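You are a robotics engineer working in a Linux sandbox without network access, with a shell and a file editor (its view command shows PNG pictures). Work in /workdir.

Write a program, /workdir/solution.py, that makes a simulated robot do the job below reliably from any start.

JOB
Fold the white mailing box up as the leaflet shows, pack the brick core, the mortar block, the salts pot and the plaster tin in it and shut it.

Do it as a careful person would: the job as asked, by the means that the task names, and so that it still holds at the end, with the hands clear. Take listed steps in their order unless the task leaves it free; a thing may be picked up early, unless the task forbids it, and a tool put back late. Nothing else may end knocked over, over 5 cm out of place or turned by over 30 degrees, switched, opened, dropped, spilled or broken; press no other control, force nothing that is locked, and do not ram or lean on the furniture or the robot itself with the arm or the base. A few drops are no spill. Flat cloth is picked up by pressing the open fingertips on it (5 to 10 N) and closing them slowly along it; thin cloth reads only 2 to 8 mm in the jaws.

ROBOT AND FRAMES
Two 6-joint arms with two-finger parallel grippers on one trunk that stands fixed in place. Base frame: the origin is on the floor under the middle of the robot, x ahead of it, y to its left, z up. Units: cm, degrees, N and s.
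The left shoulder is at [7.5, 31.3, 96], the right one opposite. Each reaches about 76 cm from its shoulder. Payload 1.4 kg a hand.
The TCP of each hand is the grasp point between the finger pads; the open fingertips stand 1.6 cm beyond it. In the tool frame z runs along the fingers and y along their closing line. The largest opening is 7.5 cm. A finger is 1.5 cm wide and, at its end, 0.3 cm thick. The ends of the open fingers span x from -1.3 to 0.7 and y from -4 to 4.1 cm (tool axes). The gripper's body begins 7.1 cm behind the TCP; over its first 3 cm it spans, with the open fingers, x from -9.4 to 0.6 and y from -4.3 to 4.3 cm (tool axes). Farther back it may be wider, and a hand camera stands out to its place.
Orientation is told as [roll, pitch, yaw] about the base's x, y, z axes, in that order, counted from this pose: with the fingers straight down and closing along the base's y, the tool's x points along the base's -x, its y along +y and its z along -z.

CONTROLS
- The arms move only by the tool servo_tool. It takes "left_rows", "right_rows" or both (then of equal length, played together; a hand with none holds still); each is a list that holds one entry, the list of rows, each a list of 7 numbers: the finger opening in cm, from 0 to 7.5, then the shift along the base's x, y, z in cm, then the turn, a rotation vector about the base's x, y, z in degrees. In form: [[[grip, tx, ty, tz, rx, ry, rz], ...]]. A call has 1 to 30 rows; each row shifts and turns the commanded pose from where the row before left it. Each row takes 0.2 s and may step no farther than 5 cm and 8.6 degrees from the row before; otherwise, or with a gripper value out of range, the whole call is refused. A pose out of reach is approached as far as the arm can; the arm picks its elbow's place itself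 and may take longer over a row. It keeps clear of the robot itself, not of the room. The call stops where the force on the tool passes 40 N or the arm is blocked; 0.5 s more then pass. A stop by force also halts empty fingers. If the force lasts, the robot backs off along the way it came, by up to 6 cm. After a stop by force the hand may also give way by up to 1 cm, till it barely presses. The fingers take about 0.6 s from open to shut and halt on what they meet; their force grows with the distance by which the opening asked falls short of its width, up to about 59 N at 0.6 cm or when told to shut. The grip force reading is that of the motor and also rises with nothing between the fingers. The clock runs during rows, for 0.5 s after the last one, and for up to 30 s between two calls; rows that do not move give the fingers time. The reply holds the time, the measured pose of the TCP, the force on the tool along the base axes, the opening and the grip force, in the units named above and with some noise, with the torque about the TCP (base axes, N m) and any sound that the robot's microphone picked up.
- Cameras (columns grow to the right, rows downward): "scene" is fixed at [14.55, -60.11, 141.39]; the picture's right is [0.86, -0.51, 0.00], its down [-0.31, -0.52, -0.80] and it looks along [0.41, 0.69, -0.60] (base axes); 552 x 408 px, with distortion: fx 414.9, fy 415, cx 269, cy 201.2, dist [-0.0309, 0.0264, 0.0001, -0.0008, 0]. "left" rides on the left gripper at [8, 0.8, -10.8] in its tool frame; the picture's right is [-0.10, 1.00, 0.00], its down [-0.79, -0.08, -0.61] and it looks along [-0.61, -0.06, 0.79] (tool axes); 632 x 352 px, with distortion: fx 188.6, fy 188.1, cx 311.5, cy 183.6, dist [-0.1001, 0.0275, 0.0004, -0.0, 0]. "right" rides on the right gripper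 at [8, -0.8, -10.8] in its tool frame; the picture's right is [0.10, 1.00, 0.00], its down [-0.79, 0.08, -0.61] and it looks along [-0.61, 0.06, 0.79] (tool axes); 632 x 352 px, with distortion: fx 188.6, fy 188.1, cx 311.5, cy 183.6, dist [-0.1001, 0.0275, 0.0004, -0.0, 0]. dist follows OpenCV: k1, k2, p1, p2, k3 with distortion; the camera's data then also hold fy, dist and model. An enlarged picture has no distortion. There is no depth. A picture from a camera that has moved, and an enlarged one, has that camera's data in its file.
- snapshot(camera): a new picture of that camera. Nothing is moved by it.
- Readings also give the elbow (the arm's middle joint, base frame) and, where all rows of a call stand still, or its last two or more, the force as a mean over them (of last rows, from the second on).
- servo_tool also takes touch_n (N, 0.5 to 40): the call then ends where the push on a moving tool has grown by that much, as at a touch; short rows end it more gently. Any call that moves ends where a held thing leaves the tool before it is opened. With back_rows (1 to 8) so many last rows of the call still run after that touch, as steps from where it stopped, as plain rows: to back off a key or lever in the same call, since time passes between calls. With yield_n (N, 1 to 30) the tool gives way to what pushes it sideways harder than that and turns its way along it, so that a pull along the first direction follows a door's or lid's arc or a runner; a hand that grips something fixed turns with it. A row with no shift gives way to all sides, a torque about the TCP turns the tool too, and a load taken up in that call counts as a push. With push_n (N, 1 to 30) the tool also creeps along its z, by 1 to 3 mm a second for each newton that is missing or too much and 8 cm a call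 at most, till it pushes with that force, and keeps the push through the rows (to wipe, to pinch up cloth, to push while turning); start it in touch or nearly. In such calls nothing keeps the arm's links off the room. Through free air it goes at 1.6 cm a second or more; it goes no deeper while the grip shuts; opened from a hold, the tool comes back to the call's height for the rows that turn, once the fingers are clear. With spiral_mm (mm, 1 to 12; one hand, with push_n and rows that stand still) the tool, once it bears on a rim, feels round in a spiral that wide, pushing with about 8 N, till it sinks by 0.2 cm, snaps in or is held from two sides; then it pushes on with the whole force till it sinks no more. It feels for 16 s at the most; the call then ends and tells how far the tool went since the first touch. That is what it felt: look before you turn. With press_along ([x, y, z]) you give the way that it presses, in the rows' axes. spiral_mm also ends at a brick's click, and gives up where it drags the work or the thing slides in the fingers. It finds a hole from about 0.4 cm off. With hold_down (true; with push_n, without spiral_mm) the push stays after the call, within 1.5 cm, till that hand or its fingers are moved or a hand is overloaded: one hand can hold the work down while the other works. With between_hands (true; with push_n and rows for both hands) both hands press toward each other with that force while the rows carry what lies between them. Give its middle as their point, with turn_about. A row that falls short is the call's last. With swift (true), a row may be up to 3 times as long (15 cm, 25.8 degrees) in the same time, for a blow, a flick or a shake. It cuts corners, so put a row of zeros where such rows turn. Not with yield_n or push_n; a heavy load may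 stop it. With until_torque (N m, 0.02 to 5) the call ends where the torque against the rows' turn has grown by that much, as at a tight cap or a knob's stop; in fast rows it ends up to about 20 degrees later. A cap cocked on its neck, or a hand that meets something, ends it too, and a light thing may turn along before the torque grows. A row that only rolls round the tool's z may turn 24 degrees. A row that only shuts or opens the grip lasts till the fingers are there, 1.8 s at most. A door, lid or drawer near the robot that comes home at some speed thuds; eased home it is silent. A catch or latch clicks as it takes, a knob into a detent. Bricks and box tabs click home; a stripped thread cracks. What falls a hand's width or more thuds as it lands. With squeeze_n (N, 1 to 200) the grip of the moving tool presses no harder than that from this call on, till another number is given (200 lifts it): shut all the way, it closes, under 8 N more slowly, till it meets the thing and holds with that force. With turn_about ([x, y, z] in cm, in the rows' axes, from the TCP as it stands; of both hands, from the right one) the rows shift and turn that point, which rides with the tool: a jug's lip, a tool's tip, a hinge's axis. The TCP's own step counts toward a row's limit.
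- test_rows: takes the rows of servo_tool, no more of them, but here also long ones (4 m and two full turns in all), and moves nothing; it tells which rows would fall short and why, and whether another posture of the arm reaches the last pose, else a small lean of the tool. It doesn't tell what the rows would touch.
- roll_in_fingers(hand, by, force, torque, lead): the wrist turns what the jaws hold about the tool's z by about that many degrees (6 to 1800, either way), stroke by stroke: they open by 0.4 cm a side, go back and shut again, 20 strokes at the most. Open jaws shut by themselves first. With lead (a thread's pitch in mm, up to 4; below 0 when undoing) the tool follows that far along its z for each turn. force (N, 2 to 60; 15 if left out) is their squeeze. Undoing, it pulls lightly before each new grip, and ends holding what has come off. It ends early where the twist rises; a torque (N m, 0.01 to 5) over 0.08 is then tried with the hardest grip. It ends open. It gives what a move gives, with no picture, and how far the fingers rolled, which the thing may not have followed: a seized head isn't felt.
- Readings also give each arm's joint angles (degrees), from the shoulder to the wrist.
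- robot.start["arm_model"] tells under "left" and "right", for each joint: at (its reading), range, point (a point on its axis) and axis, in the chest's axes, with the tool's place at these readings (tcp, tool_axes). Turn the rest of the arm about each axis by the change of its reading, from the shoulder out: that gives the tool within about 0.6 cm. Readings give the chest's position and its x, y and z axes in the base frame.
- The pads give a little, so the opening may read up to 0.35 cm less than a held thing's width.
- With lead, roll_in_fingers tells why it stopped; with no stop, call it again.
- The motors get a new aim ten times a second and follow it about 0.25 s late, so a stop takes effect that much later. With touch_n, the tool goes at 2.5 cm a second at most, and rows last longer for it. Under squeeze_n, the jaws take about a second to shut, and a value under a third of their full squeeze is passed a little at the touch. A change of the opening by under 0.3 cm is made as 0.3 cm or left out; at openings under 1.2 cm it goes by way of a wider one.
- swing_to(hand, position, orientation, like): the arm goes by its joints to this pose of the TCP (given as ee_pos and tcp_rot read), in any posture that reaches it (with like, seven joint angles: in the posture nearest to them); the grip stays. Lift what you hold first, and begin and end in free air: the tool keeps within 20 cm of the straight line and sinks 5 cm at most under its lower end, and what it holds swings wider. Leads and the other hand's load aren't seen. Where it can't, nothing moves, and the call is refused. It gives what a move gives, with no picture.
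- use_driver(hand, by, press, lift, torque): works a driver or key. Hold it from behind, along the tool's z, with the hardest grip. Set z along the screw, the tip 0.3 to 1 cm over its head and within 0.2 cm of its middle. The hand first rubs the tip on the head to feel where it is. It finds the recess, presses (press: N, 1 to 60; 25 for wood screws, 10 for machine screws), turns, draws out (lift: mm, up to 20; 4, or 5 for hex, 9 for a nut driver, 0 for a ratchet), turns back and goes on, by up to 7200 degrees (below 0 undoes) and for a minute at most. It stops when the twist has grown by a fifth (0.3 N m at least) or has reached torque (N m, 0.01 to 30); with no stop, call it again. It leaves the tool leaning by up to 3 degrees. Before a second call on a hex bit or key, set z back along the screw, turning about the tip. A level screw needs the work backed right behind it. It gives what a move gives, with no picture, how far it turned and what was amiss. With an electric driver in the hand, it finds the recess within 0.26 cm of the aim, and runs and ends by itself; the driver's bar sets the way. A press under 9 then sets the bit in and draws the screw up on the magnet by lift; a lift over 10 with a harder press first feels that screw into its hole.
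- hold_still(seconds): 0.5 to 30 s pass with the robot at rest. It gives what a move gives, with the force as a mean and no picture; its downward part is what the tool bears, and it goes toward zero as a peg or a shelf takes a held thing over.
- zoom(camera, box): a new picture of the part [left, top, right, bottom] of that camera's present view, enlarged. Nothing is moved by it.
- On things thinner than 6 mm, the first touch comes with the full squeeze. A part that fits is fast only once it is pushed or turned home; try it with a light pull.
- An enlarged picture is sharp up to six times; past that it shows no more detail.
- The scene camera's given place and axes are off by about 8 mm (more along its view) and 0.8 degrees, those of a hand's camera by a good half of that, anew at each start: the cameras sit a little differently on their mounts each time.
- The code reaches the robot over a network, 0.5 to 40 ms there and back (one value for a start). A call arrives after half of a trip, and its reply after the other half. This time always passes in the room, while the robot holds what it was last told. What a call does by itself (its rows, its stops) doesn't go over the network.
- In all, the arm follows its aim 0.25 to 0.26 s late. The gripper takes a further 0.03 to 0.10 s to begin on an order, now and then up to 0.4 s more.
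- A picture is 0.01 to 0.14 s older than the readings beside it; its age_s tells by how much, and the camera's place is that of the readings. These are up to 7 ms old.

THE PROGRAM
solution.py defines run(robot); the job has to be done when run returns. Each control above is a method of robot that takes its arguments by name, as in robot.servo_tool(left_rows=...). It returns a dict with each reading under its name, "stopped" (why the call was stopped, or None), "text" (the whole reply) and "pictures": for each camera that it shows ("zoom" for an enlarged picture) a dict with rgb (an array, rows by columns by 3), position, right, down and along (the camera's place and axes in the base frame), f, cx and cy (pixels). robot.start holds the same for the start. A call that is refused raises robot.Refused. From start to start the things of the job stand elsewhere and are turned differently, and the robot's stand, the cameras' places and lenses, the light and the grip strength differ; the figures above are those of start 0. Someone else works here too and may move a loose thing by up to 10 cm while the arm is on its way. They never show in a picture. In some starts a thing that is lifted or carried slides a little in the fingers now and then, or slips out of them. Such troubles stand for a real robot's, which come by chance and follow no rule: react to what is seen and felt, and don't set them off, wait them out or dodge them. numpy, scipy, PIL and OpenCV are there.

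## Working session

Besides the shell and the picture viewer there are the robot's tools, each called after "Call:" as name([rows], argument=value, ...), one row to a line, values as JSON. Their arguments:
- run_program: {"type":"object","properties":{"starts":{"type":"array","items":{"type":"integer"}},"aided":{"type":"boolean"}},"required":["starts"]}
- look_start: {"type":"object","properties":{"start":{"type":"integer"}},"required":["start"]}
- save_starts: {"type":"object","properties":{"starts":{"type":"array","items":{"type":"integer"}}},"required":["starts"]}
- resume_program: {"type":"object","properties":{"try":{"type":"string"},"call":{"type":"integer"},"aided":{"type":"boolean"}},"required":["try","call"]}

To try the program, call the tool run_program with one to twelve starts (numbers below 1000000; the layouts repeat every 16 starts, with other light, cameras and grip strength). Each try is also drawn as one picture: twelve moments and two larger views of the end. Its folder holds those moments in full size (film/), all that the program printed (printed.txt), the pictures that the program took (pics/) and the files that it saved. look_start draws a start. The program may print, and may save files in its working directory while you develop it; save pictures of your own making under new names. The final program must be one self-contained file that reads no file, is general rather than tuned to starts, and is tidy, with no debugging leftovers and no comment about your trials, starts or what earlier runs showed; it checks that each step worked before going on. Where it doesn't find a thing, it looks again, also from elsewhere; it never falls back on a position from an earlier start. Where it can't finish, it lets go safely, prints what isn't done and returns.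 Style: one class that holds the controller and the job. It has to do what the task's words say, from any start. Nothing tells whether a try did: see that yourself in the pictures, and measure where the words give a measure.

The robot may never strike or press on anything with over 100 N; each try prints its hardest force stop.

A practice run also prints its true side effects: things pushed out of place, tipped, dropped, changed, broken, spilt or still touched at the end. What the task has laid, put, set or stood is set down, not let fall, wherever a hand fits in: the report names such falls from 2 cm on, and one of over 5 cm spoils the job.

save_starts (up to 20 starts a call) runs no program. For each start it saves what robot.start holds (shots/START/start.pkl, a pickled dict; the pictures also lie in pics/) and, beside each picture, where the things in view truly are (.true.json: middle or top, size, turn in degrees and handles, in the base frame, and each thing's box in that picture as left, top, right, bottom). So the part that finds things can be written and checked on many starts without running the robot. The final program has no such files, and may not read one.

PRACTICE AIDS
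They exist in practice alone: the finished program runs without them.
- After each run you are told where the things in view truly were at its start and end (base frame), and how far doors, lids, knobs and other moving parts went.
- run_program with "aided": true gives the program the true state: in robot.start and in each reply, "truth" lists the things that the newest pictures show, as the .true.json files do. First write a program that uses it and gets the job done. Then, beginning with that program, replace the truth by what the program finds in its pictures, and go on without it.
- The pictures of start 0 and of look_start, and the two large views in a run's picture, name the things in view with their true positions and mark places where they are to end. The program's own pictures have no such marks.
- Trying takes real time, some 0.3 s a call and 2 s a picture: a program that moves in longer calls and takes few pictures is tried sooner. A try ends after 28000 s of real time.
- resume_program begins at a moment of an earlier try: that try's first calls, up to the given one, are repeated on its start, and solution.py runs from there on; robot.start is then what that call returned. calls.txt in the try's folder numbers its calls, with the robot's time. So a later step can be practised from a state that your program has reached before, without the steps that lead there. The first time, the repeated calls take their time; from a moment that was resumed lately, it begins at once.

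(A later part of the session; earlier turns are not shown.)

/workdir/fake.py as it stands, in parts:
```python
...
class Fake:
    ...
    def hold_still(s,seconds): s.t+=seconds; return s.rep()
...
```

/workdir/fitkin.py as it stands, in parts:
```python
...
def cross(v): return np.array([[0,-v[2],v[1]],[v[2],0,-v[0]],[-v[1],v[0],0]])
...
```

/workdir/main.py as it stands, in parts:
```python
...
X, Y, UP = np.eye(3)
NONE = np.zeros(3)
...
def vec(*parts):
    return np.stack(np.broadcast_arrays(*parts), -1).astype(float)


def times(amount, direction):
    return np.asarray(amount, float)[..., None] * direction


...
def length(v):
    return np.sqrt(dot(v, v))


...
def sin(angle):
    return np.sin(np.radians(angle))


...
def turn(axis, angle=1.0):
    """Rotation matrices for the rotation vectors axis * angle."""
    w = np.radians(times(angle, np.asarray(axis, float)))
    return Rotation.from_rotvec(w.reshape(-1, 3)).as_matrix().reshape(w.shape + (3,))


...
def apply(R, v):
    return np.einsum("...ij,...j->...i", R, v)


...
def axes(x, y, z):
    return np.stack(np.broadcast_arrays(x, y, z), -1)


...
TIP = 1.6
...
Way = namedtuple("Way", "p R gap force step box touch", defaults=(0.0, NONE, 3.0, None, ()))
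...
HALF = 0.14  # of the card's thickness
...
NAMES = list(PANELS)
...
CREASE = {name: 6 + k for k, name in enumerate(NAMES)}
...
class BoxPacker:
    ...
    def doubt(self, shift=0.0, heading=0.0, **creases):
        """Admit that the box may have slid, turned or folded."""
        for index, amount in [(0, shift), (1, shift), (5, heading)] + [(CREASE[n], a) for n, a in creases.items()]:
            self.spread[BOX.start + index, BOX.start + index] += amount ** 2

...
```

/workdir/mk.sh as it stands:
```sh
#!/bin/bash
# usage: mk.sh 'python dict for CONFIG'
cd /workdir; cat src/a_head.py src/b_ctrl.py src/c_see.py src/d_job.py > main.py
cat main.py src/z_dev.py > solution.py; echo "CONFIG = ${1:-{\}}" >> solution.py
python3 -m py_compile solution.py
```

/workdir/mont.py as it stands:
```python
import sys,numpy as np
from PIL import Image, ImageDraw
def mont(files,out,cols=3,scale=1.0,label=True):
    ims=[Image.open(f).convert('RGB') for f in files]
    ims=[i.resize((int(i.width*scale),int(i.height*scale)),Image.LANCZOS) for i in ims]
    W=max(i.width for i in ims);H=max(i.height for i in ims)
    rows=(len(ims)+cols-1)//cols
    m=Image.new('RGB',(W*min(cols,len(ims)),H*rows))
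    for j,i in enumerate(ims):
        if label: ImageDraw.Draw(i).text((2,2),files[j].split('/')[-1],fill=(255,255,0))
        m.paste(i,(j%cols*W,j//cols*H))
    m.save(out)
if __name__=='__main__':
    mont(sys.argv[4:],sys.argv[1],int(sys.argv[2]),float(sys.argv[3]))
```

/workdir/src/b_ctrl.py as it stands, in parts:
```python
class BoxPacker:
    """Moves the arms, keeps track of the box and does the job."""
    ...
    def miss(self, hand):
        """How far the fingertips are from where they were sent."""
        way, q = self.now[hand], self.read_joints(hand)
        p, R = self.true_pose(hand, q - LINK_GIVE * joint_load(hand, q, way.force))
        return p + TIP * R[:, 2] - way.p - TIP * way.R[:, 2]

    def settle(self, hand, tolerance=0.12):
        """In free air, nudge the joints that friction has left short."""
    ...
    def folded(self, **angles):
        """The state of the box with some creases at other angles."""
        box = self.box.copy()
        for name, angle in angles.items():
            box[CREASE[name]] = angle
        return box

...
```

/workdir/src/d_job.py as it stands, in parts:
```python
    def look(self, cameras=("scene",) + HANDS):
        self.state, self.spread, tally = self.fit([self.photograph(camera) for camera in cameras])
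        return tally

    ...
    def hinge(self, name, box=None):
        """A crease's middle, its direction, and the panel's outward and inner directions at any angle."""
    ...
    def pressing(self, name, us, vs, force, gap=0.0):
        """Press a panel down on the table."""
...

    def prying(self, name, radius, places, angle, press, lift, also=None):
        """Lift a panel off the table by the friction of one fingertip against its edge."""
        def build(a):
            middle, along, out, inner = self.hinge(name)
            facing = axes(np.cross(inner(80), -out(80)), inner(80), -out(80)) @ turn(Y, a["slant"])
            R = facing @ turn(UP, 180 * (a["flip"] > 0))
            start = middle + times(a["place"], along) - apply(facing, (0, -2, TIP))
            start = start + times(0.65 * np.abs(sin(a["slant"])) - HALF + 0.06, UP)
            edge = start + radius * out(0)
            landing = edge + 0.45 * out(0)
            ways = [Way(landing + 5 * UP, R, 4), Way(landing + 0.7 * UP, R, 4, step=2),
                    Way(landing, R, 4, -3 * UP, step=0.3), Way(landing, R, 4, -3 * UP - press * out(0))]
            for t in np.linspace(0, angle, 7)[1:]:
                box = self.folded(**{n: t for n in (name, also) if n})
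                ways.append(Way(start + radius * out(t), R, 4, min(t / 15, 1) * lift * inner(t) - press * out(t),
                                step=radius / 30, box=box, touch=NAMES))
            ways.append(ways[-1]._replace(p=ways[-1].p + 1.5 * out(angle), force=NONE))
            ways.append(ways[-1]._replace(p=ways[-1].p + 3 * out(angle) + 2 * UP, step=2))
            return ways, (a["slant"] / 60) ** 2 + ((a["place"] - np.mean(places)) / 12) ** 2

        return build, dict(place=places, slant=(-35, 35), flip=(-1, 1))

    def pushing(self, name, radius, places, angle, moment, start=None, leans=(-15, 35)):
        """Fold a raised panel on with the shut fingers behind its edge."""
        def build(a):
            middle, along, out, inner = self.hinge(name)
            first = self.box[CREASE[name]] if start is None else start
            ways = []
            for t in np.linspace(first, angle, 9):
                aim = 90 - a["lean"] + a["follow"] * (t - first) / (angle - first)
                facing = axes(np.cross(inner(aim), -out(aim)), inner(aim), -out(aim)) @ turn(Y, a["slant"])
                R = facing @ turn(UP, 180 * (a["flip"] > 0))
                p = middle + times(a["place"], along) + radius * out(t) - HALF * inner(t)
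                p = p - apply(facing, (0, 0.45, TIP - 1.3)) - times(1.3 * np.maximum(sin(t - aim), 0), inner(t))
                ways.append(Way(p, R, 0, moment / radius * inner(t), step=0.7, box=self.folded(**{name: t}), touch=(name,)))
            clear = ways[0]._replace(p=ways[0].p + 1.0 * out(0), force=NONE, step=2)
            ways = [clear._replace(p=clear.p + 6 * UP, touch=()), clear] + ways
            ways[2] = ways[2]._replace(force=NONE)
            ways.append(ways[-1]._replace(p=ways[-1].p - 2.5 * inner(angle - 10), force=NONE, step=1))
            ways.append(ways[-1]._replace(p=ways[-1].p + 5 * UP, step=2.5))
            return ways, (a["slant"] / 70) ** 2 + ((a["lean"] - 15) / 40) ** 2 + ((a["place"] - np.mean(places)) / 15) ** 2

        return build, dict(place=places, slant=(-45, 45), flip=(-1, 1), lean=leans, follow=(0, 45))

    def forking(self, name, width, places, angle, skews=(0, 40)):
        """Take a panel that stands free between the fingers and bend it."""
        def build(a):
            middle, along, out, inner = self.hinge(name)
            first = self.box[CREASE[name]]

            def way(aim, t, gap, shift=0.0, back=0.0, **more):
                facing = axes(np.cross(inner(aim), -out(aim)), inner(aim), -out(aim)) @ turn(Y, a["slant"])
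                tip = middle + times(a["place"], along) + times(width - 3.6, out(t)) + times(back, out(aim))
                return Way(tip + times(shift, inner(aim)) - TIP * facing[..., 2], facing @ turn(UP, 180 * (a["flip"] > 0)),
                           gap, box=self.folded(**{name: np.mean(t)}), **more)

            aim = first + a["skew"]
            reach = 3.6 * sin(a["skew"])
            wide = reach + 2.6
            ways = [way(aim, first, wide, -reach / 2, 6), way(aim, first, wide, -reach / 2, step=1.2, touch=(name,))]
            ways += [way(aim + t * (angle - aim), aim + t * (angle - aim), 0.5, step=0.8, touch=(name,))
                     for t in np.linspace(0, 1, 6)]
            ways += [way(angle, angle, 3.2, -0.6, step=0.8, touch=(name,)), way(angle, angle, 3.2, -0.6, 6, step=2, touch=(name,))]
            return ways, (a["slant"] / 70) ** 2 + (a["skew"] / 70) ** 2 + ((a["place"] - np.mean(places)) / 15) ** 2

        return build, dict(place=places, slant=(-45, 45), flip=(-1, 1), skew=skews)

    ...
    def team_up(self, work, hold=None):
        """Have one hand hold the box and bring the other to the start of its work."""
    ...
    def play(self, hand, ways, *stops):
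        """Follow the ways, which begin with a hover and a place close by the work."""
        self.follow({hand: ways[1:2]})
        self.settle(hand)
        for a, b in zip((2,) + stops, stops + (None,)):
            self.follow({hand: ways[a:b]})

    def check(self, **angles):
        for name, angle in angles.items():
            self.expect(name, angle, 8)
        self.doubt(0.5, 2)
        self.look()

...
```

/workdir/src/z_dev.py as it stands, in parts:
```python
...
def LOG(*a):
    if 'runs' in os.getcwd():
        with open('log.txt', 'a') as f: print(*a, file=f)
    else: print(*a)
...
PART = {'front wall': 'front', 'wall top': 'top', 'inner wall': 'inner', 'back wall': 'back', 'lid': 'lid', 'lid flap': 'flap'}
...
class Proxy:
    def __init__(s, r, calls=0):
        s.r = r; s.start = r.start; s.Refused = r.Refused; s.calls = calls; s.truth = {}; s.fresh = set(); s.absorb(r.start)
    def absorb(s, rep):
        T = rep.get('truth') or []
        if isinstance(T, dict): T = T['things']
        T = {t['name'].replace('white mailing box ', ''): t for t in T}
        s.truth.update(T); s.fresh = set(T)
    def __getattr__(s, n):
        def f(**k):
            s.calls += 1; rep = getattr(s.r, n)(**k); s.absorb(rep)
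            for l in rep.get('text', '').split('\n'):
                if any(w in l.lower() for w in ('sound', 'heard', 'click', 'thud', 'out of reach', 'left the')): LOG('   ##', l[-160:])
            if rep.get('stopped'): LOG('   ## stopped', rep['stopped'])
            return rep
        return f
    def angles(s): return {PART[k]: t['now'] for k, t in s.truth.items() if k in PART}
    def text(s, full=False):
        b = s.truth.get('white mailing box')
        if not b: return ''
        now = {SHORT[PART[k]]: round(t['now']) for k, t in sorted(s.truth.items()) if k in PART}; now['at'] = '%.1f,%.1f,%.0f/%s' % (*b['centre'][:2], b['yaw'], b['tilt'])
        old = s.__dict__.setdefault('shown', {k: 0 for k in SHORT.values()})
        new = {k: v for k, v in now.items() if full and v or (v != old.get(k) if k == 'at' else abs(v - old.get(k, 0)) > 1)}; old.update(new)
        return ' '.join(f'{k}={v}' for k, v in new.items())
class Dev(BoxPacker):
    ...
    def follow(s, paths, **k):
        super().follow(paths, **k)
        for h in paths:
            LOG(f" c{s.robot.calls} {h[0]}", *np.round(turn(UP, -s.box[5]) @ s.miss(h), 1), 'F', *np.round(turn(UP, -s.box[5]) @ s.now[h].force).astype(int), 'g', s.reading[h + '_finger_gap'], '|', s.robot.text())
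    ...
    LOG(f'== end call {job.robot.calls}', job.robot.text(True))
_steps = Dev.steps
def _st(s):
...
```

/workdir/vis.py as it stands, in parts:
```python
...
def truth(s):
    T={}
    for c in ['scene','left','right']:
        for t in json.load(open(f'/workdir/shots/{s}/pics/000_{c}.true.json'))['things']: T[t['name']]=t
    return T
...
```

Call:
resume_program(try="017_start12", call=31, aided=true)

```text
start 12: the program ran to its end; ended at 81 s after 23 calls; force stops 0; side effects: lab box right side is still touched; picture: runs/019_start12/film.png
truly, at the start (base frame, cm): white mailing box middle [44.7, -0.7, 74.1], turned 23.0 degrees; brick core middle [41.2, 47.7, 75.4], turned -167.0 degrees; white mailing box inside top [44.7, -0.5, 74.3], turned 23.0 degrees; mortar block middle [61.8, 45.7, 75.4], turned 29.0 degrees; salts pot middle [58.8, -26.2, 75.5], turned 160.0 degrees; plaster tin middle [33.2, -27.1, 75.3], turned -158.0 degrees; white mailing box left side middle [32.8, -5.7, 74.1], turned to 0.0 degrees (shut 90.0, open 0.0); white mailing box left front ear middle [36.8, -15.1, 74.1], turned to -0.0 degrees (shut 90.0, open 0.0); white mailing box left back ear middle [28.9, 3.8, 74.1], turned to 0.0 degrees (shut 90.0, open 0.0); white mailing box front wall middle [48.8, -10.3, 74.1], turned to -0.0 degrees (shut 90.0, open 0.0); white mailing box wall top middle [50.0, -13.1, 74.1], turned to -0.0 degrees (shut 90.0, open 0.0); white mailing box left lid wing middle [25.9, 13.8, 74.1], turned to 0.0 degrees (shut 90.0, open 0.0); white mailing box lid middle [36.9, 18.1, 74.1], turned to 0.0 degrees (shut 90.0, open 0.0); white mailing box inner wall middle [51.1, -15.9, 74.1], turned to -0.0 degrees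 (shut 90.0, open 0.0); white mailing box lid flap middle [33.2, 26.8, 74.1], turned to 0.0 degrees (shut 90.0, open 0.0); white mailing box back wall middle [40.7, 9.0, 74.1], turned to -0.0 degrees (shut 90.0, open 0.0)
truly, at the end (base frame, cm): white mailing box middle [44.9, -0.6, 74.1], turned 23.0 degrees; brick core middle [41.2, 47.7, 75.4], turned -167.0 degrees; white mailing box inside top [44.8, -0.5, 74.3], turned 23.0 degrees; mortar block middle [61.8, 45.7, 75.4], turned 29.0 degrees; salts pot middle [58.8, -26.2, 75.5], turned 160.0 degrees; plaster tin middle [33.2, -27.1, 75.3], turned -158.0 degrees; white mailing box right side middle [56.8, 4.4, 74.1], turned to -0.0 degrees (shut 90.0, open 0.0); white mailing box right back ear middle [52.8, 13.9, 74.2], turned to 0.2 degrees (shut 90.0, open 0.0); white mailing box right front ear middle [60.8, -5.0, 74.2], turned to 0.0 degrees (shut 90.0, open 0.0); white mailing box back wall middle [40.8, 9.0, 74.2], turned to 0.0 degrees (shut 90.0, open 0.0); white mailing box front wall middle [48.9, -10.2, 74.2], turned to 0.0 degrees (shut 90.0, open 0.0); white mailing box wall top middle [50.1, -13.1, 74.2], turned to -0.0 degrees (shut 90.0, open 0.0); white mailing box right lid wing middle [47.7, 23.0, 74.2], turned to 1.3 degrees (shut 90.0, open 0.0); white mailing box inner wall middle [51.3, -15.9, 74.2], turned to -0.0 degrees (shut 90.0, open 0.0); white mailing box lid middle [37.0, 18.1, 74.2], turned to -0.0 degrees (shut 90.0, open 0.0); leaflet middle [78.4, 2.9, 87.3], turned -100.0 degrees
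truly, parts that move: white mailing box left side turns from 90 (shut) to 0 (open) degrees: 0 at the start, 0 to 6.1 on the way, 0.1 at the end; white mailing box left front ear turns from 90 (shut) to 0 (open) degrees: -0 at the start, -0 to -0 on the way, -0 at the end; white mailing box left back ear turns from 90 (shut) to 0 (open) degrees: 0 at the start, 0 to 0 on the way, 0 at the end; white mailing box front wall turns from 90 (shut) to 0 (open) degrees: -0 at the start, -0 to 1.4 on the way, 0 at the end; white mailing box wall top turns from 90 (shut) to 0 (open) degrees: -0 at the start, -0 to -0 on the way, -0 at the end; white mailing box left lid wing turns from 90 (shut) to 0 (open) degrees: 0 at the start, 0 to 0 on the way, 0 at the end; white mailing box lid turns from 90 (shut) to 0 (open) degrees: 0 at the start, 0 to 0 on the way, -0 at the end; white mailing box inner wall turns from 90 (shut) to 0 (open) degrees: -0 at the start, -0 to -0 on the way, -0 at the end
```

```bash
cd /workdir && cat runs/019*/log.txt | cut -c1-170 | head -150
```

```text
== 1 break_far_side call 31
  plan right 0.6 {right:{place:-0.2 slant:7.6 flip:-1.0} left:{u:12.5 v:0.5 heading:-4.8 lean:-17.6 tip:4.2}}
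 c34 l -0.0 0.1 0.7 F 0 0 -16 g 0.0 | at=44.7,-0.7,23/0
 c38 look 367/479 44.9 -0.2 23.2   
 c39 r -0.2 0.0 -0.3 F 0 0 0 g 3.89 | 
 c44 r -0.3 -0.2 0.0 F 0 0 -3 g 3.89 | 
 c45 r 0.2 -0.5 -0.2 F 7 0 -3 g 3.97 | at=44.9,-0.6,23/0
 c46 r -0.2 -0.5 -0.1 F 8 0 0 g 3.97 | back=2 s-=3 s+=7 at=45.0,-0.6,23/7
 c47 r -0.2 -0.5 -0.3 F 8 0 -1 g 3.97 | back=4 s-=6 w+=2 s+=13 at=45.2,-0.5,23/13
 c48 r 5.5 -0.3 2.4 F 7 0 -2 g 3.89 | back=0 s-=0 s+=0 at=44.9,-0.6,23/0
 c49 r 4.8 -0.4 1.8 F 7 0 -2 g 3.89 | 
 c50 r 3.5 -0.6 -0.3 F 6 0 -4 g 3.89 | 
 c51 r -0.0 -0.1 0.1 F 0 0 0 g 3.89 | 
 c54 look 532/538 45.1 -0.2 23.2   
== 2 break_near_side call 54
  plan right 4.1 {right:{place:4.5 slant:-8.9 flip:-0.9 skew:40.0}}
_side
    hand, ways = self.team_up(self.forking(side, 5.47, (-5, 5), 62, (10, 40)))
                 ~~~~~~~~~~~~^^^^^^^^^^^^^^^^^^^^^^^^^^^^^^^^^^^^^^^^^^^^^^^^^
  File "solution.py", line 932, in team_up
    raise Setback("the hands can't get there")
<run_path>.Setback: the hands can't get there

== end call 54 w+=1 at=44.9,-0.6,23/0
```

```bash
cd /workdir && python3 - <<'E'
s=open('src/d_job.py').read()
a=s.index("    def prying("); b=s.index("    def pushing(")
s=s[:a]+'''    def prying(self, name, radius, places, angle, press, lift, follow=1.0, undercut=6):
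        """Lift a panel off the table by the friction of one fingertip against its edge."""
        def build(a):
            middle, along, out, inner = self.hinge(name)

            def way(t, beyond=0.0, rise=0.0, force=NONE, **more):
                aim = 90 - undercut + follow * t
                facing = axes(np.cross(inner(aim), -out(aim)), inner(aim), -out(aim)) @ turn(Y, a["slant"])
                p = middle + times(a["place"], along) + (radius + beyond) * out(t) - apply(facing, (0, -2, TIP))
                p = p + times(0.65 * np.abs(sin(a["slant"])) - HALF + 0.03 + rise, inner(t))
                return Way(p, facing @ turn(UP, 180 * (a["flip"] > 0)), 4, force, **more)

            ways = [way(0, 0.45, 5), way(0, 0.45, 0.7, step=2), way(0, 0.45, 0, -3 * UP, step=0.3),
                    way(0, 0.45, 0, -3 * UP - press * out(0))]
            ways += [way(t, force=min(t / 15, 1) * lift * inner(t) - press * out(t), step=0.8,
                         box=self.folded(**{name: t}), touch=NAMES) for t in np.linspace(0, angle, 7)[1:]]
            ways += [ways[-1]._replace(p=ways[-1].p + 1.0 * out(angle), force=NONE)]
            ways += [ways[-1]._replace(p=ways[-1].p + 2 * out(angle) + 3 * UP, step=2)]
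            return ways, (a["slant"] / 60) ** 2 + ((a["place"] - np.mean(places)) / 12) ** 2

        return build, dict(place=places, slant=(-35, 35), flip=(-1, 1))

'''+s[b:]
open('src/d_job.py','w').write(s)
s=open('src/z_dev.py').read()
s=s.replace("_steps = Dev.steps",'''def exp2(s):
    for name, rad, T, Ns, hold in (('side-', 5.47, 4, (4, 6, 8.5), ((-2, 3), (-.5, .5))), ('front', 11.43, 2.7, (3, 4.5, 6, 8.5), ((-.5, .5), (-2, 3))), ('back', 24.58, 1.2, (3, 5, 7), ((-.5, .5), (-3, 3)))):
        for i, N in enumerate(Ns):
            LOG('trial', name, N)
            hand, ways = s.team_up(s.prying(name, rad, (-.5, .5), 42, N, T), s.pressing('base', *hold, 19, 6) if i == 0 else None)
            BoxPacker.follow(s, {hand: ways[1:2]}); s.settle(hand)
            s.follow({hand: [ways[2], ways[2]._replace(force=-3 * UP + (ways[3].force + 3 * UP) * 8 / N)]})
            ok = True
            for w in ways[4:-2]:
                s.follow({hand: [w]})
                if length(s.miss(hand)) > 2: ok = False; break
            if ok: s.follow({hand: ways[-2:]})
            else: BoxPacker.follow(s, {hand: [s.now[hand]._replace(p=s.now[hand].p + 4 * UP, force=NONE)]})
            s.doubt(.3, 1, **{name: 10}); s.look()
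            if s.box[CREASE[name]] > 12: break
_steps = Dev.steps''')
open('src/z_dev.py','w').write(s)
E
./mk.sh "{'resume':'017_start12/state1','swap':{1:'exp2'},'until':2}"; python3 fake.py 12 | grep 'plan\|trial\|rror'
```

```text
trial side- 4
  plan right 2.3 {right:{place:0.2 slant:29.4 flip:-1.0} left:{u:3.0 v:0.5 heading:-124.5 lean:-33.3 tip:0.0}}
trial side- 6
  plan right 1.4 {right:{place:0.5 slant:27.5 flip:-0.6}}
trial side- 8.5
  plan right 1.4 {right:{place:0.5 slant:27.4 flip:-0.6}}
trial front 3
  plan right 1.2 {right:{place:-0.2 slant:-8.9 flip:-0.8} left:{u:-0.4 v:3.0 heading:-67.7 lean:-35.6 tip:0.0}}
trial front 4.5
  plan right 0.3 {right:{place:-0.5 slant:-8.2 flip:-0.5}}
trial front 6
  plan right 0.3 {right:{place:-0.5 slant:-8.1 flip:-0.5}}
trial front 8.5
  plan right 0.3 {right:{place:-0.5 slant:-8.1 flip:-0.8}}
trial back 3
  plan left 0.9 {left:{place:-0.5 slant:20.5 flip:0.5} right:{u:0.1 v:-3.0 heading:-37.4 lean:-5.6 tip:0.0}}
trial back 5
  plan left 0.7 {left:{place:-0.5 slant:20.5 flip:0.7}}
trial back 7
  plan left 0.7 {left:{place:-0.5 slant:20.5 flip:0.3}}
```

Call:
resume_program(try="017_start12", call=31, aided=true)

```text
start 12: the program ran to its end; ended at 227 s after 168 calls; force stops 0; side effects: lab box is still touched; picture: runs/020_start12/film.png
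truly, at the start (base frame, cm): white mailing box middle [44.7, -0.7, 74.1], turned 23.0 degrees; brick core middle [41.2, 47.7, 75.4], turned -167.0 degrees; white mailing box inside top [44.7, -0.5, 74.3], turned 23.0 degrees; mortar block middle [61.8, 45.7, 75.4], turned 29.0 degrees; salts pot middle [58.8, -26.2, 75.5], turned 160.0 degrees; plaster tin middle [33.2, -27.1, 75.3], turned -158.0 degrees; white mailing box left side middle [32.8, -5.7, 74.1], turned to 0.0 degrees (shut 90.0, open 0.0); white mailing box left front ear middle [36.8, -15.1, 74.1], turned to -0.0 degrees (shut 90.0, open 0.0); white mailing box left back ear middle [28.9, 3.8, 74.1], turned to 0.0 degrees (shut 90.0, open 0.0); white mailing box front wall middle [48.8, -10.3, 74.1], turned to -0.0 degrees (shut 90.0, open 0.0); white mailing box wall top middle [50.0, -13.1, 74.1], turned to -0.0 degrees (shut 90.0, open 0.0); white mailing box left lid wing middle [25.9, 13.8, 74.1], turned to 0.0 degrees (shut 90.0, open 0.0); white mailing box lid middle [36.9, 18.1, 74.1], turned to 0.0 degrees (shut 90.0, open 0.0); white mailing box inner wall middle [51.1, -15.9, 74.1], turned to -0.0 degrees (shut 90.0, open 0.0); white mailing box lid flap middle [33.2, 26.8, 74.1], turned to 0.0 degrees (shut 90.0, open 0.0); white mailing box back wall middle [40.7, 9.0, 74.1], turned to -0.0 degrees (shut 90.0, open 0.0)
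truly, at the end (base frame, cm): white mailing box middle [45.1, -0.6, 74.1], turned 23.0 degrees; brick core middle [41.2, 47.7, 75.4], turned -167.0 degrees; white mailing box inside top [45.1, -0.4, 74.3], turned 23.0 degrees; mortar block middle [61.8, 45.7, 75.4], turned 29.0 degrees; salts pot middle [58.8, -26.2, 75.5], turned 160.0 degrees; plaster tin middle [33.2, -27.1, 75.3], turned -158.0 degrees; white mailing box front wall middle [49.1, -10.2, 74.5], turned to 7.0 degrees (shut 90.0, open 0.0); white mailing box wall top middle [50.3, -13.0, 74.9], turned to 1.9 degrees (shut 90.0, open 0.0); white mailing box left side middle [33.3, -5.5, 74.8], turned to 13.9 degrees (shut 90.0, open 0.0); white mailing box inner wall middle [51.5, -15.8, 75.3], turned to -1.1 degrees (shut 90.0, open 0.0); white mailing box left front ear middle [37.2, -15.0, 74.8], turned to 0.0 degrees (shut 90.0, open 0.0); white mailing box back wall middle [41.1, 9.0, 74.1], turned to -0.0 degrees (shut 90.0, open 0.0); white mailing box right side middle [57.1, 4.4, 74.2], turned to 0.0 degrees (shut 90.0, open 0.0); white mailing box right front ear middle [61.0, -5.1, 74.2], turned to 0.1 degrees (shut 90.0, open 0.0); white mailing box left back ear middle [29.4, 3.9, 74.8], turned to 0.0 degrees (shut 90.0, open 0.0); white mailing box lid flap middle [33.8, 26.7, 76.8], turned to 1.0 degrees (shut 90.0, open 0.0)
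truly, parts that move: white mailing box left side turns from 90 (shut) to 0 (open) degrees: 0 at the start, 0 to 37.8 on the way, 13.9 at the end; white mailing box left front ear turns from 90 (shut) to 0 (open) degrees: -0 at the start, -0 to -0 on the way, 0 at the end; white mailing box left back ear turns from 90 (shut) to 0 (open) degrees: 0 at the start, 0 to 0 on the way, 0 at the end; white mailing box front wall turns from 90 (shut) to 0 (open) degrees: -0 at the start, -0 to 29 on the way, 7 at the end; white mailing box wall top turns from 90 (shut) to 0 (open) degrees: -0 at the start, -1.2 to 17.9 on the way, 1.9 at the end; white mailing box left lid wing turns from 90 (shut) to 0 (open) degrees: 0 at the start, 0 to 0 on the way, 0 at the end; white mailing box lid turns from 90 (shut) to 0 (open) degrees: 0 at the start, -0.1 to 39.8 on the way, 39.8 at the end; white mailing box inner wall turns from 90 (shut) to 0 (open) degrees: -0 at the start, -1.1 to 14.2 on the way, -1.1 at the end
```

```bash
cd /workdir && cat runs/020*/log.txt | cut -c1-170 | head -150
```

```text
== 1 <lambda> call 31
trial side- 4
  plan right 3.1 {right:{place:0.2 slant:31.1 flip:-0.4} left:{u:1.8 v:0.4 heading:-127.4 lean:-36.6 tip:0.0}}
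 c34 l 0.3 -0.2 0.4 F 0 0 -19 g 5.97 | at=44.7,-0.7,23/0
 c38 look 454/467 44.8 -0.2 23.2   
 c44 r 0.2 -0.2 -0.2 F 8 0 -3 g 3.97 | 
 c45 r -0.1 -0.2 -0.3 F 4 0 1 g 3.94 | s-=6
 c46 r 2.8 0.1 1.0 F 5 0 3 g 3.89 | s-=0 at=44.8,-0.7,23/0
 c50 look 434/448 44.8 -0.3 23.1   
trial side- 6
  plan right 2.1 {right:{place:0.5 slant:30.6 flip:-0.8}}
 c54 look 457/466 44.9 -0.3 23.1   
 c57 r 0.2 -0.5 -0.2 F 8 0 -3 g 3.97 | at=44.8,-0.6,23/0
 c58 r -0.2 -0.4 -0.4 F 6 0 1 g 3.97 | s-=7
 c59 r -0.2 -0.5 -0.4 F 7 0 2 g 3.97 | s-=13
 c60 r 4.4 -0.1 0.9 F 7 0 2 g 3.89 | s-=0
 c64 look 455/469 44.9 -0.3 23.1   
trial side- 8.5
  plan right 2.2 {right:{place:0.5 slant:30.8 flip:-0.3}}
 c68 look 457/468 44.9 -0.3 23.1   
 c72 r 0.3 -0.4 -0.2 F 8 0 -3 g 3.97 | at=45.0,-0.6,23/0
 c73 r -0.2 -0.4 -0.4 F 9 0 1 g 3.97 | s-=7
 c74 r -0.2 -0.4 -0.3 F 9 0 2 g 4.0 | s-=16
 c75 r -0.1 -0.4 -0.2 F 9 0 1 g 4.0 | s-=23
 c76 r -0.0 -0.4 -0.2 F 9 0 0 g 3.97 | s-=28
 c77 r 0.1 -0.4 -0.2 F 9 0 -2 g 3.97 | s-=34
 c78 r -0.1 -0.4 -0.4 F 9 0 -3 g 3.97 | s-=38
 c79 r -0.2 -0.3 -0.3 F 0 0 0 g 3.89 | s-=14
 c82 look 408/418 45.1 -0.2 23.2   
trial front 3
 c83 l -0.0 0.0 0.1 F 0 0 0 g 5.99 | 
  plan right 1.2 {right:{place:0.3 slant:-11.1 flip:-0.7} left:{u:-0.3 v:3.0 heading:-63.7 lean:-36.1 tip:0.0}}
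 c87 l -0.0 0.4 0.3 F 0 0 -19 g 5.97 | 
 c91 look 492/499 45.2 -0.2 23.3   
 c97 r -0.1 0.4 0.1 F 0 8 -3 g 3.94 | 
 c98 r -0.2 0.1 -0.3 F 0 3 1 g 3.94 | front=4 inner=2 top=2
 c99 r -0.3 0.2 -0.1 F 0 4 2 g 3.94 | front=9 inner=5 top=5
 c100 r -0.1 1.3 -0.1 F 0 4 1 g 3.89 | front=0 inner=0 top=0
 c101 r 0.4 2.4 -0.1 F 0 4 1 g 3.89 | 
 c105 look 484/494 45.2 -0.3 23.3   
trial front 4.5
  plan right 0.3 {right:{place:-0.5 slant:-9.8 flip:-0.9}}
 c109 look 500/510 45.2 -0.3 23.3   
 c114 r -0.1 0.3 0.1 F 0 8 -3 g 3.97 | 
 c115 r -0.2 0.2 -0.5 F 0 5 1 g 3.94 | front=4 top=2
 c116 r -0.3 0.3 -0.3 F 0 5 1 g 3.94 | front=8 inner=5 top=5
 c117 r -0.2 0.4 -0.1 F 0 5 1 g 3.94 | front=13 inner=8 top=9
 c118 r 0.2 2.8 -0.3 F 0 5 0 g 3.89 | front=0 inner=0 top=0
 c122 look 497/507 45.2 -0.3 23.3   
trial front 6
  plan right 0.3 {right:{place:-0.5 slant:-9.8 flip:-0.9}}
 c126 look 493/501 45.2 -0.3 23.3   
 c132 r -0.2 0.7 0.1 F 0 8 -3 g 3.97 | 
 c133 r -0.3 0.3 -0.4 F 0 6 1 g 3.97 | front=4 inner=2 top=2
 c134 r -0.3 0.4 -0.1 F 0 6 1 g 3.97 | front=8 inner=6 top=6
 c135 r -0.3 0.4 -0.2 F 0 7 0 g 3.97 | front=12 inner=9 top=10
 c136 r -0.3 0.6 0.1 F 0 7 0 g 3.94 | front=18 inner=11 top=12
 c137 r -0.3 0.5 -0.3 F 0 6 -1 g 3.94 | front=22 at=45.0,-0.5,23/0
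 c138 r -0.3 0.4 -0.3 F 0 6 -2 g 3.94 | front=29
 c139 r -0.2 0.2 -0.3 F 0 0 0 g 3.89 | front=6 inner=-1 top=-1
 c142 look 464/476 45.2 -0.3 23.3   
trial front 8.5
  plan right 0.3 {right:{place:-0.5 slant:-9.7 flip:-0.9}}
 c146 look 502/512 45.2 -0.3 23.4   
 c152 r -0.0 0.6 0.1 F 0 8 -3 g 3.94 | front=2 at=45.1,-0.6,23/0
 c153 r -0.1 0.2 -0.5 F 0 9 0 g 3.97 | front=5 inner=1 top=1 at=45.0,-0.5,23/0
 c154 r -0.1 0.3 -0.2 F 0 9 0 g 3.97 | front=13
 c155 r -0.1 0.4 0.2 F 0 9 -1 g 3.97 | front=18 inner=6 top=6
 c156 r -0.1 0.8 0.6 F 0 9 -2 g 3.97 | front=23 inner=10 top=10
 c157 r -0.1 0.6 -0.1 F 0 9 -3 g 3.97 | inner=12 top=13
 c158 r -0.1 0.7 -0.2 F 0 8 -4 g 3.97 | front=27 inner=14 top=18
 c159 r -0.1 0.0 -0.3 F 0 0 0 g 3.89 | front=7 inner=-1 top=2
 c162 look 465/473 45.2 -0.3 23.4   
trial back 3
 c163 l 0.1 0.1 0.0 F 0 0 0 g 5.99 | 
  plan left 1.0 {left:{place:-0.5 slant:20.5 flip:0.2} right:{u:0.1 v:-2.6 heading:81.5 lean:-17.5 tip:0.0}}
 c167 r -0.4 -0.1 0.6 F 0 0 -19 g 6.08 | at=45.1,-0.5,23/0
 c171 look 498/537 45.3 -0.3 23.4   
 c173 l -0.9 0.4 -0.2 F 0 -8 -3 g 4.16 | 
 c174 l -0.6 -0.1 -0.1 F 0 -3 0 g 4.08 | back=4 lid=4 at=45.1,-0.6,23/0
 c175 l -0.6 -0.1 -0.1 F 0 -3 0 g 4.08 | back=8 lid=8
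 c176 l -0.6 -0.2 -0.2 F 0 -3 0 g 4.08 | back=12 lid=12 flap=2
 c177 l 0.7 -2.0 -0.2 F 0 -3 0 g 4.08 | back=0 lid=0
 c181 look 563/602 45.3 -0.3 23.2   
trial back 5
  plan left 0.6 {left:{place:-0.5 slant:20.7 flip:0.1}}
 c185 look 492/536 45.3 -0.2 23.3   
 c189 l -0.7 -0.5 -0.1 F 0 -8 -3 g 4.13 | flap=0
 c190 l -0.6 -0.1 0.0 F 0 -5 0 g 4.1 | back=4 lid=4
 c191 l -0.6 -0.2 0.0 F 0 -5 0 g 4.1 | back=7 lid=9
 c192 l -0.6 -0.2 -0.3 F 0 -5 -1 g 4.1 | back=11 lid=12 flap=3
 c193 l -0.5 -0.3 -0.2 F 0 -5 -1 g 4.1 | back=13 lid=18
 c194 l -0.5 -0.5 -0.4 F 0 -5 -2 g 4.1 | lid=28
 c195 l -0.4 -1.0 -0.6 F 0 -5 -2 g 4.08 | back=11 lid=40
 c196 l 0.1 0.1 0.1 F 0 0 0 g 4.08 | back=0 flap=1
 c199 look 533/574 45.3 -0.2 23.1  | OFF lid=0(40) back=7(-0)
trial back 7
  plan left 7.7 {left:{place:-0.5 slant:15.3 flip:1.0}}
ase', *hold, 19, 6) if i == 0 else None)
                 ~~~~~~~~~^^^^^^^^^^^^^^^^^^^^^^^^^^^^^^^^^^^^^^^^^^^^^^^^^^^^^^^^^^^^^^^^^^^^^^^^^^^^^^^^^^^^^^^^^^^^^^^^
  File "solution.py", line 932, in team_up
    raise Setback("the hands can't get there")
<run_path>.Setback: the hands can't get there

== end call 199 front=7 inner=-1 s-=14 lid=40 flap=1 top=2 at=45.1,-0.6,23/0
```

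```bash
cd /workdir && ls runs/020_start12/pics | tail -8; python3 mont.py /tmp/a.png 2 1 $(ls runs/020_start12/pics/*.png | tail -3)
```

```text
209_right.json
209_right.png
222_scene.json
222_scene.png
223_left.json
223_left.png
224_right.json
224_right.png
```

View /tmp/a.png

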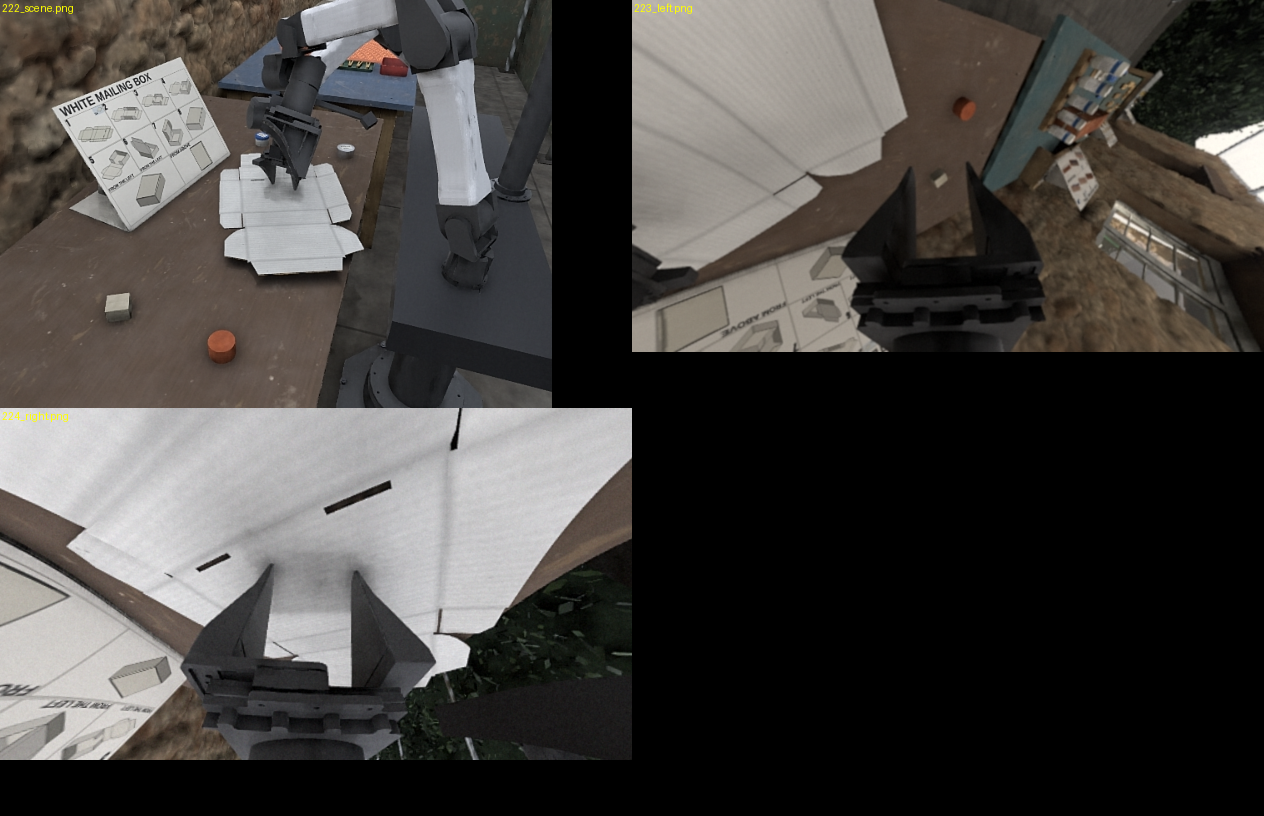

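```bash
cd /workdir
python3 - <<'E'
s=open('src/d_job.py').read()
a=s.index("    def pushing("); b=s.index("    def forking(")
s=s[:a]+'''    def pushing(self, name, radius, places, angle, moment, leans=(-10, 35)):
        """Fold a raised panel on with the shut fingers behind its edge."""
        def build(a):
            middle, along, out, inner = self.hinge(name)
            first = self.box[CREASE[name]]
            depth = np.clip(radius * sin(first) - 0.3 - 0.65 * np.abs(sin(a["slant"])), 0.4, 1.3)
            ways = []
            for t in np.linspace(first, angle, 9):
                aim = 90 - a["lean"] + a["follow"] * (t - first) / (angle - first)
                facing = axes(np.cross(inner(aim), -out(aim)), inner(aim), -out(aim)) @ turn(Y, a["slant"])
                p = middle + times(a["place"], along) + radius * out(t) - HALF * inner(t)
                p = p - apply(facing, vec(0, 0.3 + 0.12 * depth, TIP - depth))
                p = p - times(depth * np.maximum(sin(t - aim), 0), inner(t))
                bite = np.tan(np.radians(np.clip(aim - t - 12, 0, 60)))
                ways.append(Way(p, facing @ turn(UP, 180 * (a["flip"] > 0)), 0,
                                moment / radius * (inner(t) - times(bite, out(t))),
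                                step=0.7, box=self.folded(**{name: t}), touch=(name,)))
            clear = ways[0]._replace(p=ways[0].p + 1.0 * out(0), force=NONE, step=2)
            ways = [clear._replace(p=clear.p + 5 * UP, touch=()), clear, ways[0]._replace(force=NONE)] + ways
            ways.append(ways[-1]._replace(p=ways[-1].p - 3 * inner(angle - 15), force=NONE, step=1, box=ways[-3].box))
            ways.append(ways[-1]._replace(p=ways[-1].p + 5 * UP, step=2.5))
            return ways, (a["slant"] / 70) ** 2 + ((a["lean"] - 20) / 40) ** 2 + ((a["place"] - np.mean(places)) / 15) ** 2

        return build, dict(place=places, slant=(-45, 45), flip=(-1, 1), lean=leans, follow=(0, 50))

'''+s[b:]
open('src/d_job.py','w').write(s)
s=open('src/z_dev.py').read()
s=s.replace("T = {t['name'].replace('white mailing box ', ''): t for t in T}\n","T = {t['name'].replace('white mailing box ', ''): t for t in T}\n        s.age = {**s.__dict__.get('age', {}), **{k: s.moves for k in T}}\n")
s=s.replace("s.calls = calls;","s.calls = calls; s.moves = 0;").replace("s.calls += 1;","s.calls += 1; s.moves += n not in ('snapshot', 'zoom');")
s=s.replace("for k, t in s.truth.items() if k in PART}\n    def text","for k, t in s.truth.items() if k in PART and s.age.get(k) == s.moves}\n    def text")
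a=s.index('def exp2'); b=s.index('_steps = Dev.steps')
s=s[:a]+'''def exp3(s):
    name = 'side-'
    hand, ways = s.team_up(s.prying(name, 5.47, (-3, 3), 42, 8.7, 4), s.pressing('base', (-2, 4), (-3, 3), 21, 6))
    s.play(hand, ways, -2); s.check(**{name: 15})
    for ang, wait in ((60, 0), (60, 5), (90, 0), (90, 0), (90, 10), (110, 0), (125, 0)):
        LOG('trial', ang, wait)
        hand, ways = s.team_up(s.pushing(name, 5.47, (-5, 5), ang, 26))
        BoxPacker.follow(s, {hand: ways[1:2]}); s.follow({hand: ways[2:-2]})
        if wait: s.reading = s.robot.hold_still(seconds=wait); LOG(s.robot.text())
        s.follow({hand: ways[-2:]}); s.reading = s.robot.hold_still(seconds=3); LOG('  3s later', s.robot.angles().get(name)); s.check(**{name: ang - 25})
'''+s[b:]
open('src/z_dev.py','w').write(s)
E
./mk.sh "{'resume':'017_start12/state1','swap':{1:'exp3'},'until':2}"; python3 fake.py 12 | grep 'plan\|trial\|rror'
```

```text
  plan right 2.0 {right:{place:1.7 slant:29.9 flip:-0.6} left:{u:2.7 v:3.0 heading:-109.8 lean:-27.1 tip:0.0}}
trial 60 0
  plan right 0.1 {right:{place:1.8 slant:3.8 flip:-0.7 lean:19.6 follow:15.6}}
trial 60 5
  plan right 0.1 {right:{place:1.6 slant:4.2 flip:-0.6 lean:20.6 follow:0.0}}
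trial 90 0
  plan right 0.1 {right:{place:1.6 slant:4.4 flip:-0.1 lean:20.5 follow:0.0}}
trial 90 0
  plan right 0.1 {right:{place:1.8 slant:4.4 flip:-0.3 lean:21.2 follow:0.0}}
trial 90 10
  plan right 0.1 {right:{place:1.9 slant:2.6 flip:-0.4 lean:20.3 follow:0.0}}
trial 110 0
  plan right 0.1 {right:{place:2.0 slant:2.1 flip:-0.7 lean:20.3 follow:0.1}}
trial 125 0
  plan right 0.1 {right:{place:2.2 slant:2.2 flip:-0.4 lean:20.2 follow:0.0}}
```

Call:
resume_program(try="017_start12", call=31, aided=true)

```text
start 12: the program ran to its end; ended at 179 s after 96 calls; force stops 0; side effects: lab box is still touched; picture: runs/021_start12/film.png
truly, at the start (base frame, cm): white mailing box middle [44.7, -0.7, 74.1], turned 23.0 degrees; brick core middle [41.2, 47.7, 75.4], turned -167.0 degrees; white mailing box inside top [44.7, -0.5, 74.3], turned 23.0 degrees; mortar block middle [61.8, 45.7, 75.4], turned 29.0 degrees; salts pot middle [58.8, -26.2, 75.5], turned 160.0 degrees; plaster tin middle [33.2, -27.1, 75.3], turned -158.0 degrees; white mailing box left side middle [32.8, -5.7, 74.1], turned to 0.0 degrees (shut 90.0, open 0.0); white mailing box left front ear middle [36.8, -15.1, 74.1], turned to -0.0 degrees (shut 90.0, open 0.0); white mailing box left back ear middle [28.9, 3.8, 74.1], turned to 0.0 degrees (shut 90.0, open 0.0); white mailing box front wall middle [48.8, -10.3, 74.1], turned to -0.0 degrees (shut 90.0, open 0.0); white mailing box wall top middle [50.0, -13.1, 74.1], turned to -0.0 degrees (shut 90.0, open 0.0); white mailing box left lid wing middle [25.9, 13.8, 74.1], turned to 0.0 degrees (shut 90.0, open 0.0); white mailing box lid middle [36.9, 18.1, 74.1], turned to 0.0 degrees (shut 90.0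, open 0.0); white mailing box inner wall middle [51.1, -15.9, 74.1], turned to -0.0 degrees (shut 90.0, open 0.0); white mailing box lid flap middle [33.2, 26.8, 74.1], turned to 0.0 degrees (shut 90.0, open 0.0); white mailing box back wall middle [40.7, 9.0, 74.1], turned to -0.0 degrees (shut 90.0, open 0.0)
truly, at the end (base frame, cm): white mailing box middle [44.9, -0.6, 74.1], turned 23.0 degrees; brick core middle [41.2, 47.7, 75.4], turned -167.0 degrees; white mailing box inside top [44.9, -0.4, 74.3], turned 23.0 degrees; mortar block middle [61.8, 45.7, 75.4], turned 29.0 degrees; salts pot middle [58.8, -26.2, 75.5], turned 160.0 degrees; plaster tin middle [33.2, -27.1, 75.3], turned -158.0 degrees; white mailing box back wall middle [40.9, 9.0, 74.1], turned to 0.0 degrees (shut 90.0, open 0.0); white mailing box left side middle [34.0, -5.2, 76.3], turned to 52.4 degrees (shut 90.0, open 0.0); white mailing box right side middle [56.8, 4.4, 74.2], turned to 0.0 degrees (shut 90.0, open 0.0); white mailing box right back ear middle [52.8, 13.9, 74.2], turned to 0.0 degrees (shut 90.0, open 0.0); white mailing box left front ear middle [38.0, -14.6, 76.3], turned to -0.0 degrees (shut 90.0, open 0.0); white mailing box front wall middle [49.0, -10.2, 74.2], turned to 0.0 degrees (shut 90.0, open 0.0); white mailing box left back ear middle [30.0, 4.2, 76.3], turned to 0.0 degrees (shut 90.0, open 0.0); white mailing box lid middle [37.0, 18.1, 74.1], turned to -0.0 degrees (shut 90.0, open 0.0); white mailing box wall top middle [50.2, -13.0, 74.2], turned to -0.0 degrees (shut 90.0, open 0.0); white mailing box right front ear middle [60.8, -5.0, 74.2], turned to 0.0 degrees (shut 90.0, open 0.0)
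truly, parts that move: white mailing box left side turns from 90 (shut) to 0 (open) degrees: 0 at the start, 0 to 82.8 on the way, 52.4 at the end; white mailing box left front ear turns from 90 (shut) to 0 (open) degrees: -0 at the start, -0 to -0 on the way, -0 at the end; white mailing box left back ear turns from 90 (shut) to 0 (open) degrees: 0 at the start, 0 to 0 on the way, 0 at the end; white mailing box front wall turns from 90 (shut) to 0 (open) degrees: -0 at the start, -0 to -0 on the way, 0 at the end; white mailing box wall top turns from 90 (shut) to 0 (open) degrees: -0 at the start, -0 to -0 on the way, -0 at the end; white mailing box left lid wing turns from 90 (shut) to 0 (open) degrees: 0 at the start, 0 to 0 on the way, 0 at the end; white mailing box lid turns from 90 (shut) to 0 (open) degrees: 0 at the start, 0 to 0 on the way, -0 at the end; white mailing box inner wall turns from 90 (shut) to 0 (open) degrees: -0 at the start, -0 to -0 on the way, -0 at the end
```

```bash
cd /workdir && cat runs/021*/log.txt | grep -v plan | cut -c1-170 | head -150
```

```text
== 1 <lambda> call 31
 c34 l 0.0 -0.1 0.3 F 0 0 -21 g 5.86 | at=44.7,-0.7,23/0
 c38 look 467/480 44.8 -0.3 23.2   
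 c39 r -0.2 0.1 -0.0 F 0 0 0 g 3.89 | 
 c44 r -0.1 -0.4 -0.2 F 9 0 -3 g 4.0 | s-=39 at=44.8,-0.6,23/0
 c45 r -0.3 -0.2 -0.4 F 0 0 0 g 3.89 | s-=15
 c48 look 431/445 45.0 -0.3 23.2   
trial 60 0
 c52 look 496/511 45.0 -0.2 23.3   
 c54 r 1.7 -0.0 0.7 F 4 0 2 g 0.0 | s-=82 at=44.9,-0.6,23/0
 c55 r -0.2 -0.1 0.2 F 0 0 0 g 0.0 | s-=39
  3s later 39.2
 c59 look 473/496 45.1 -0.2 23.3   
trial 60 5
 c63 look 477/500 45.1 -0.2 23.4   
 c65 r 1.7 0.2 0.5 F 5 0 2 g 0.0 | s-=82

 c67 r 0.1 -0.1 -0.0 F 0 0 0 g 0.0 | s-=47
  3s later 46.6
 c71 look 473/493 45.1 -0.2 23.4   
trial 90 0
 c75 look 476/496 45.1 -0.2 23.4   
 c77 r 3.5 -0.0 2.0 F 5 0 0 g 0.0 | s-=49
 c78 r -0.0 -0.1 0.1 F 0 0 0 g 0.0 | 
  3s later 49.1
 c82 look 477/496 45.1 -0.2 23.4   
trial 90 0
 c86 look 474/494 45.1 -0.2 23.4   
 c88 r 3.7 0.2 1.9 F 5 0 0 g 0.0 | 
 c89 r 0.1 -0.0 0.0 F 0 0 0 g 0.0 | 
  3s later 50.1
 c93 look 472/492 45.1 -0.3 23.3   
trial 90 10
 c97 look 473/492 45.1 -0.3 23.4   
 c99 r 3.8 0.0 2.1 F 5 0 0 g 0.0 | s-=51

 c101 r 0.1 -0.0 0.1 F 0 0 0 g 0.0 | 
  3s later 49.9
 c105 look 470/492 45.1 -0.3 23.4   
trial 110 0
 c109 look 467/489 45.1 -0.3 23.4   
 c111 r 2.9 -0.1 1.4 F 4 0 -2 g 0.0 | 
 c112 r 0.1 -0.0 -0.0 F 0 0 0 g 0.0 | 
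  3s later 52.3
 c116 look 466/489 45.1 -0.3 23.4   
trial 125 0
 c120 look 469/491 45.1 -0.3 23.4   
 c122 r 1.9 -0.5 0.5 F 4 0 -3 g 0.0 | 
 c123 r -0.2 0.0 -0.0 F 0 0 0 g 0.0 | 
  3s later 52.4
 c127 look 442/594 45.3 -0.3 23.7  | OFF s-=116(52)
== end call 127 s-=52 at=44.9,-0.6,23/0
```

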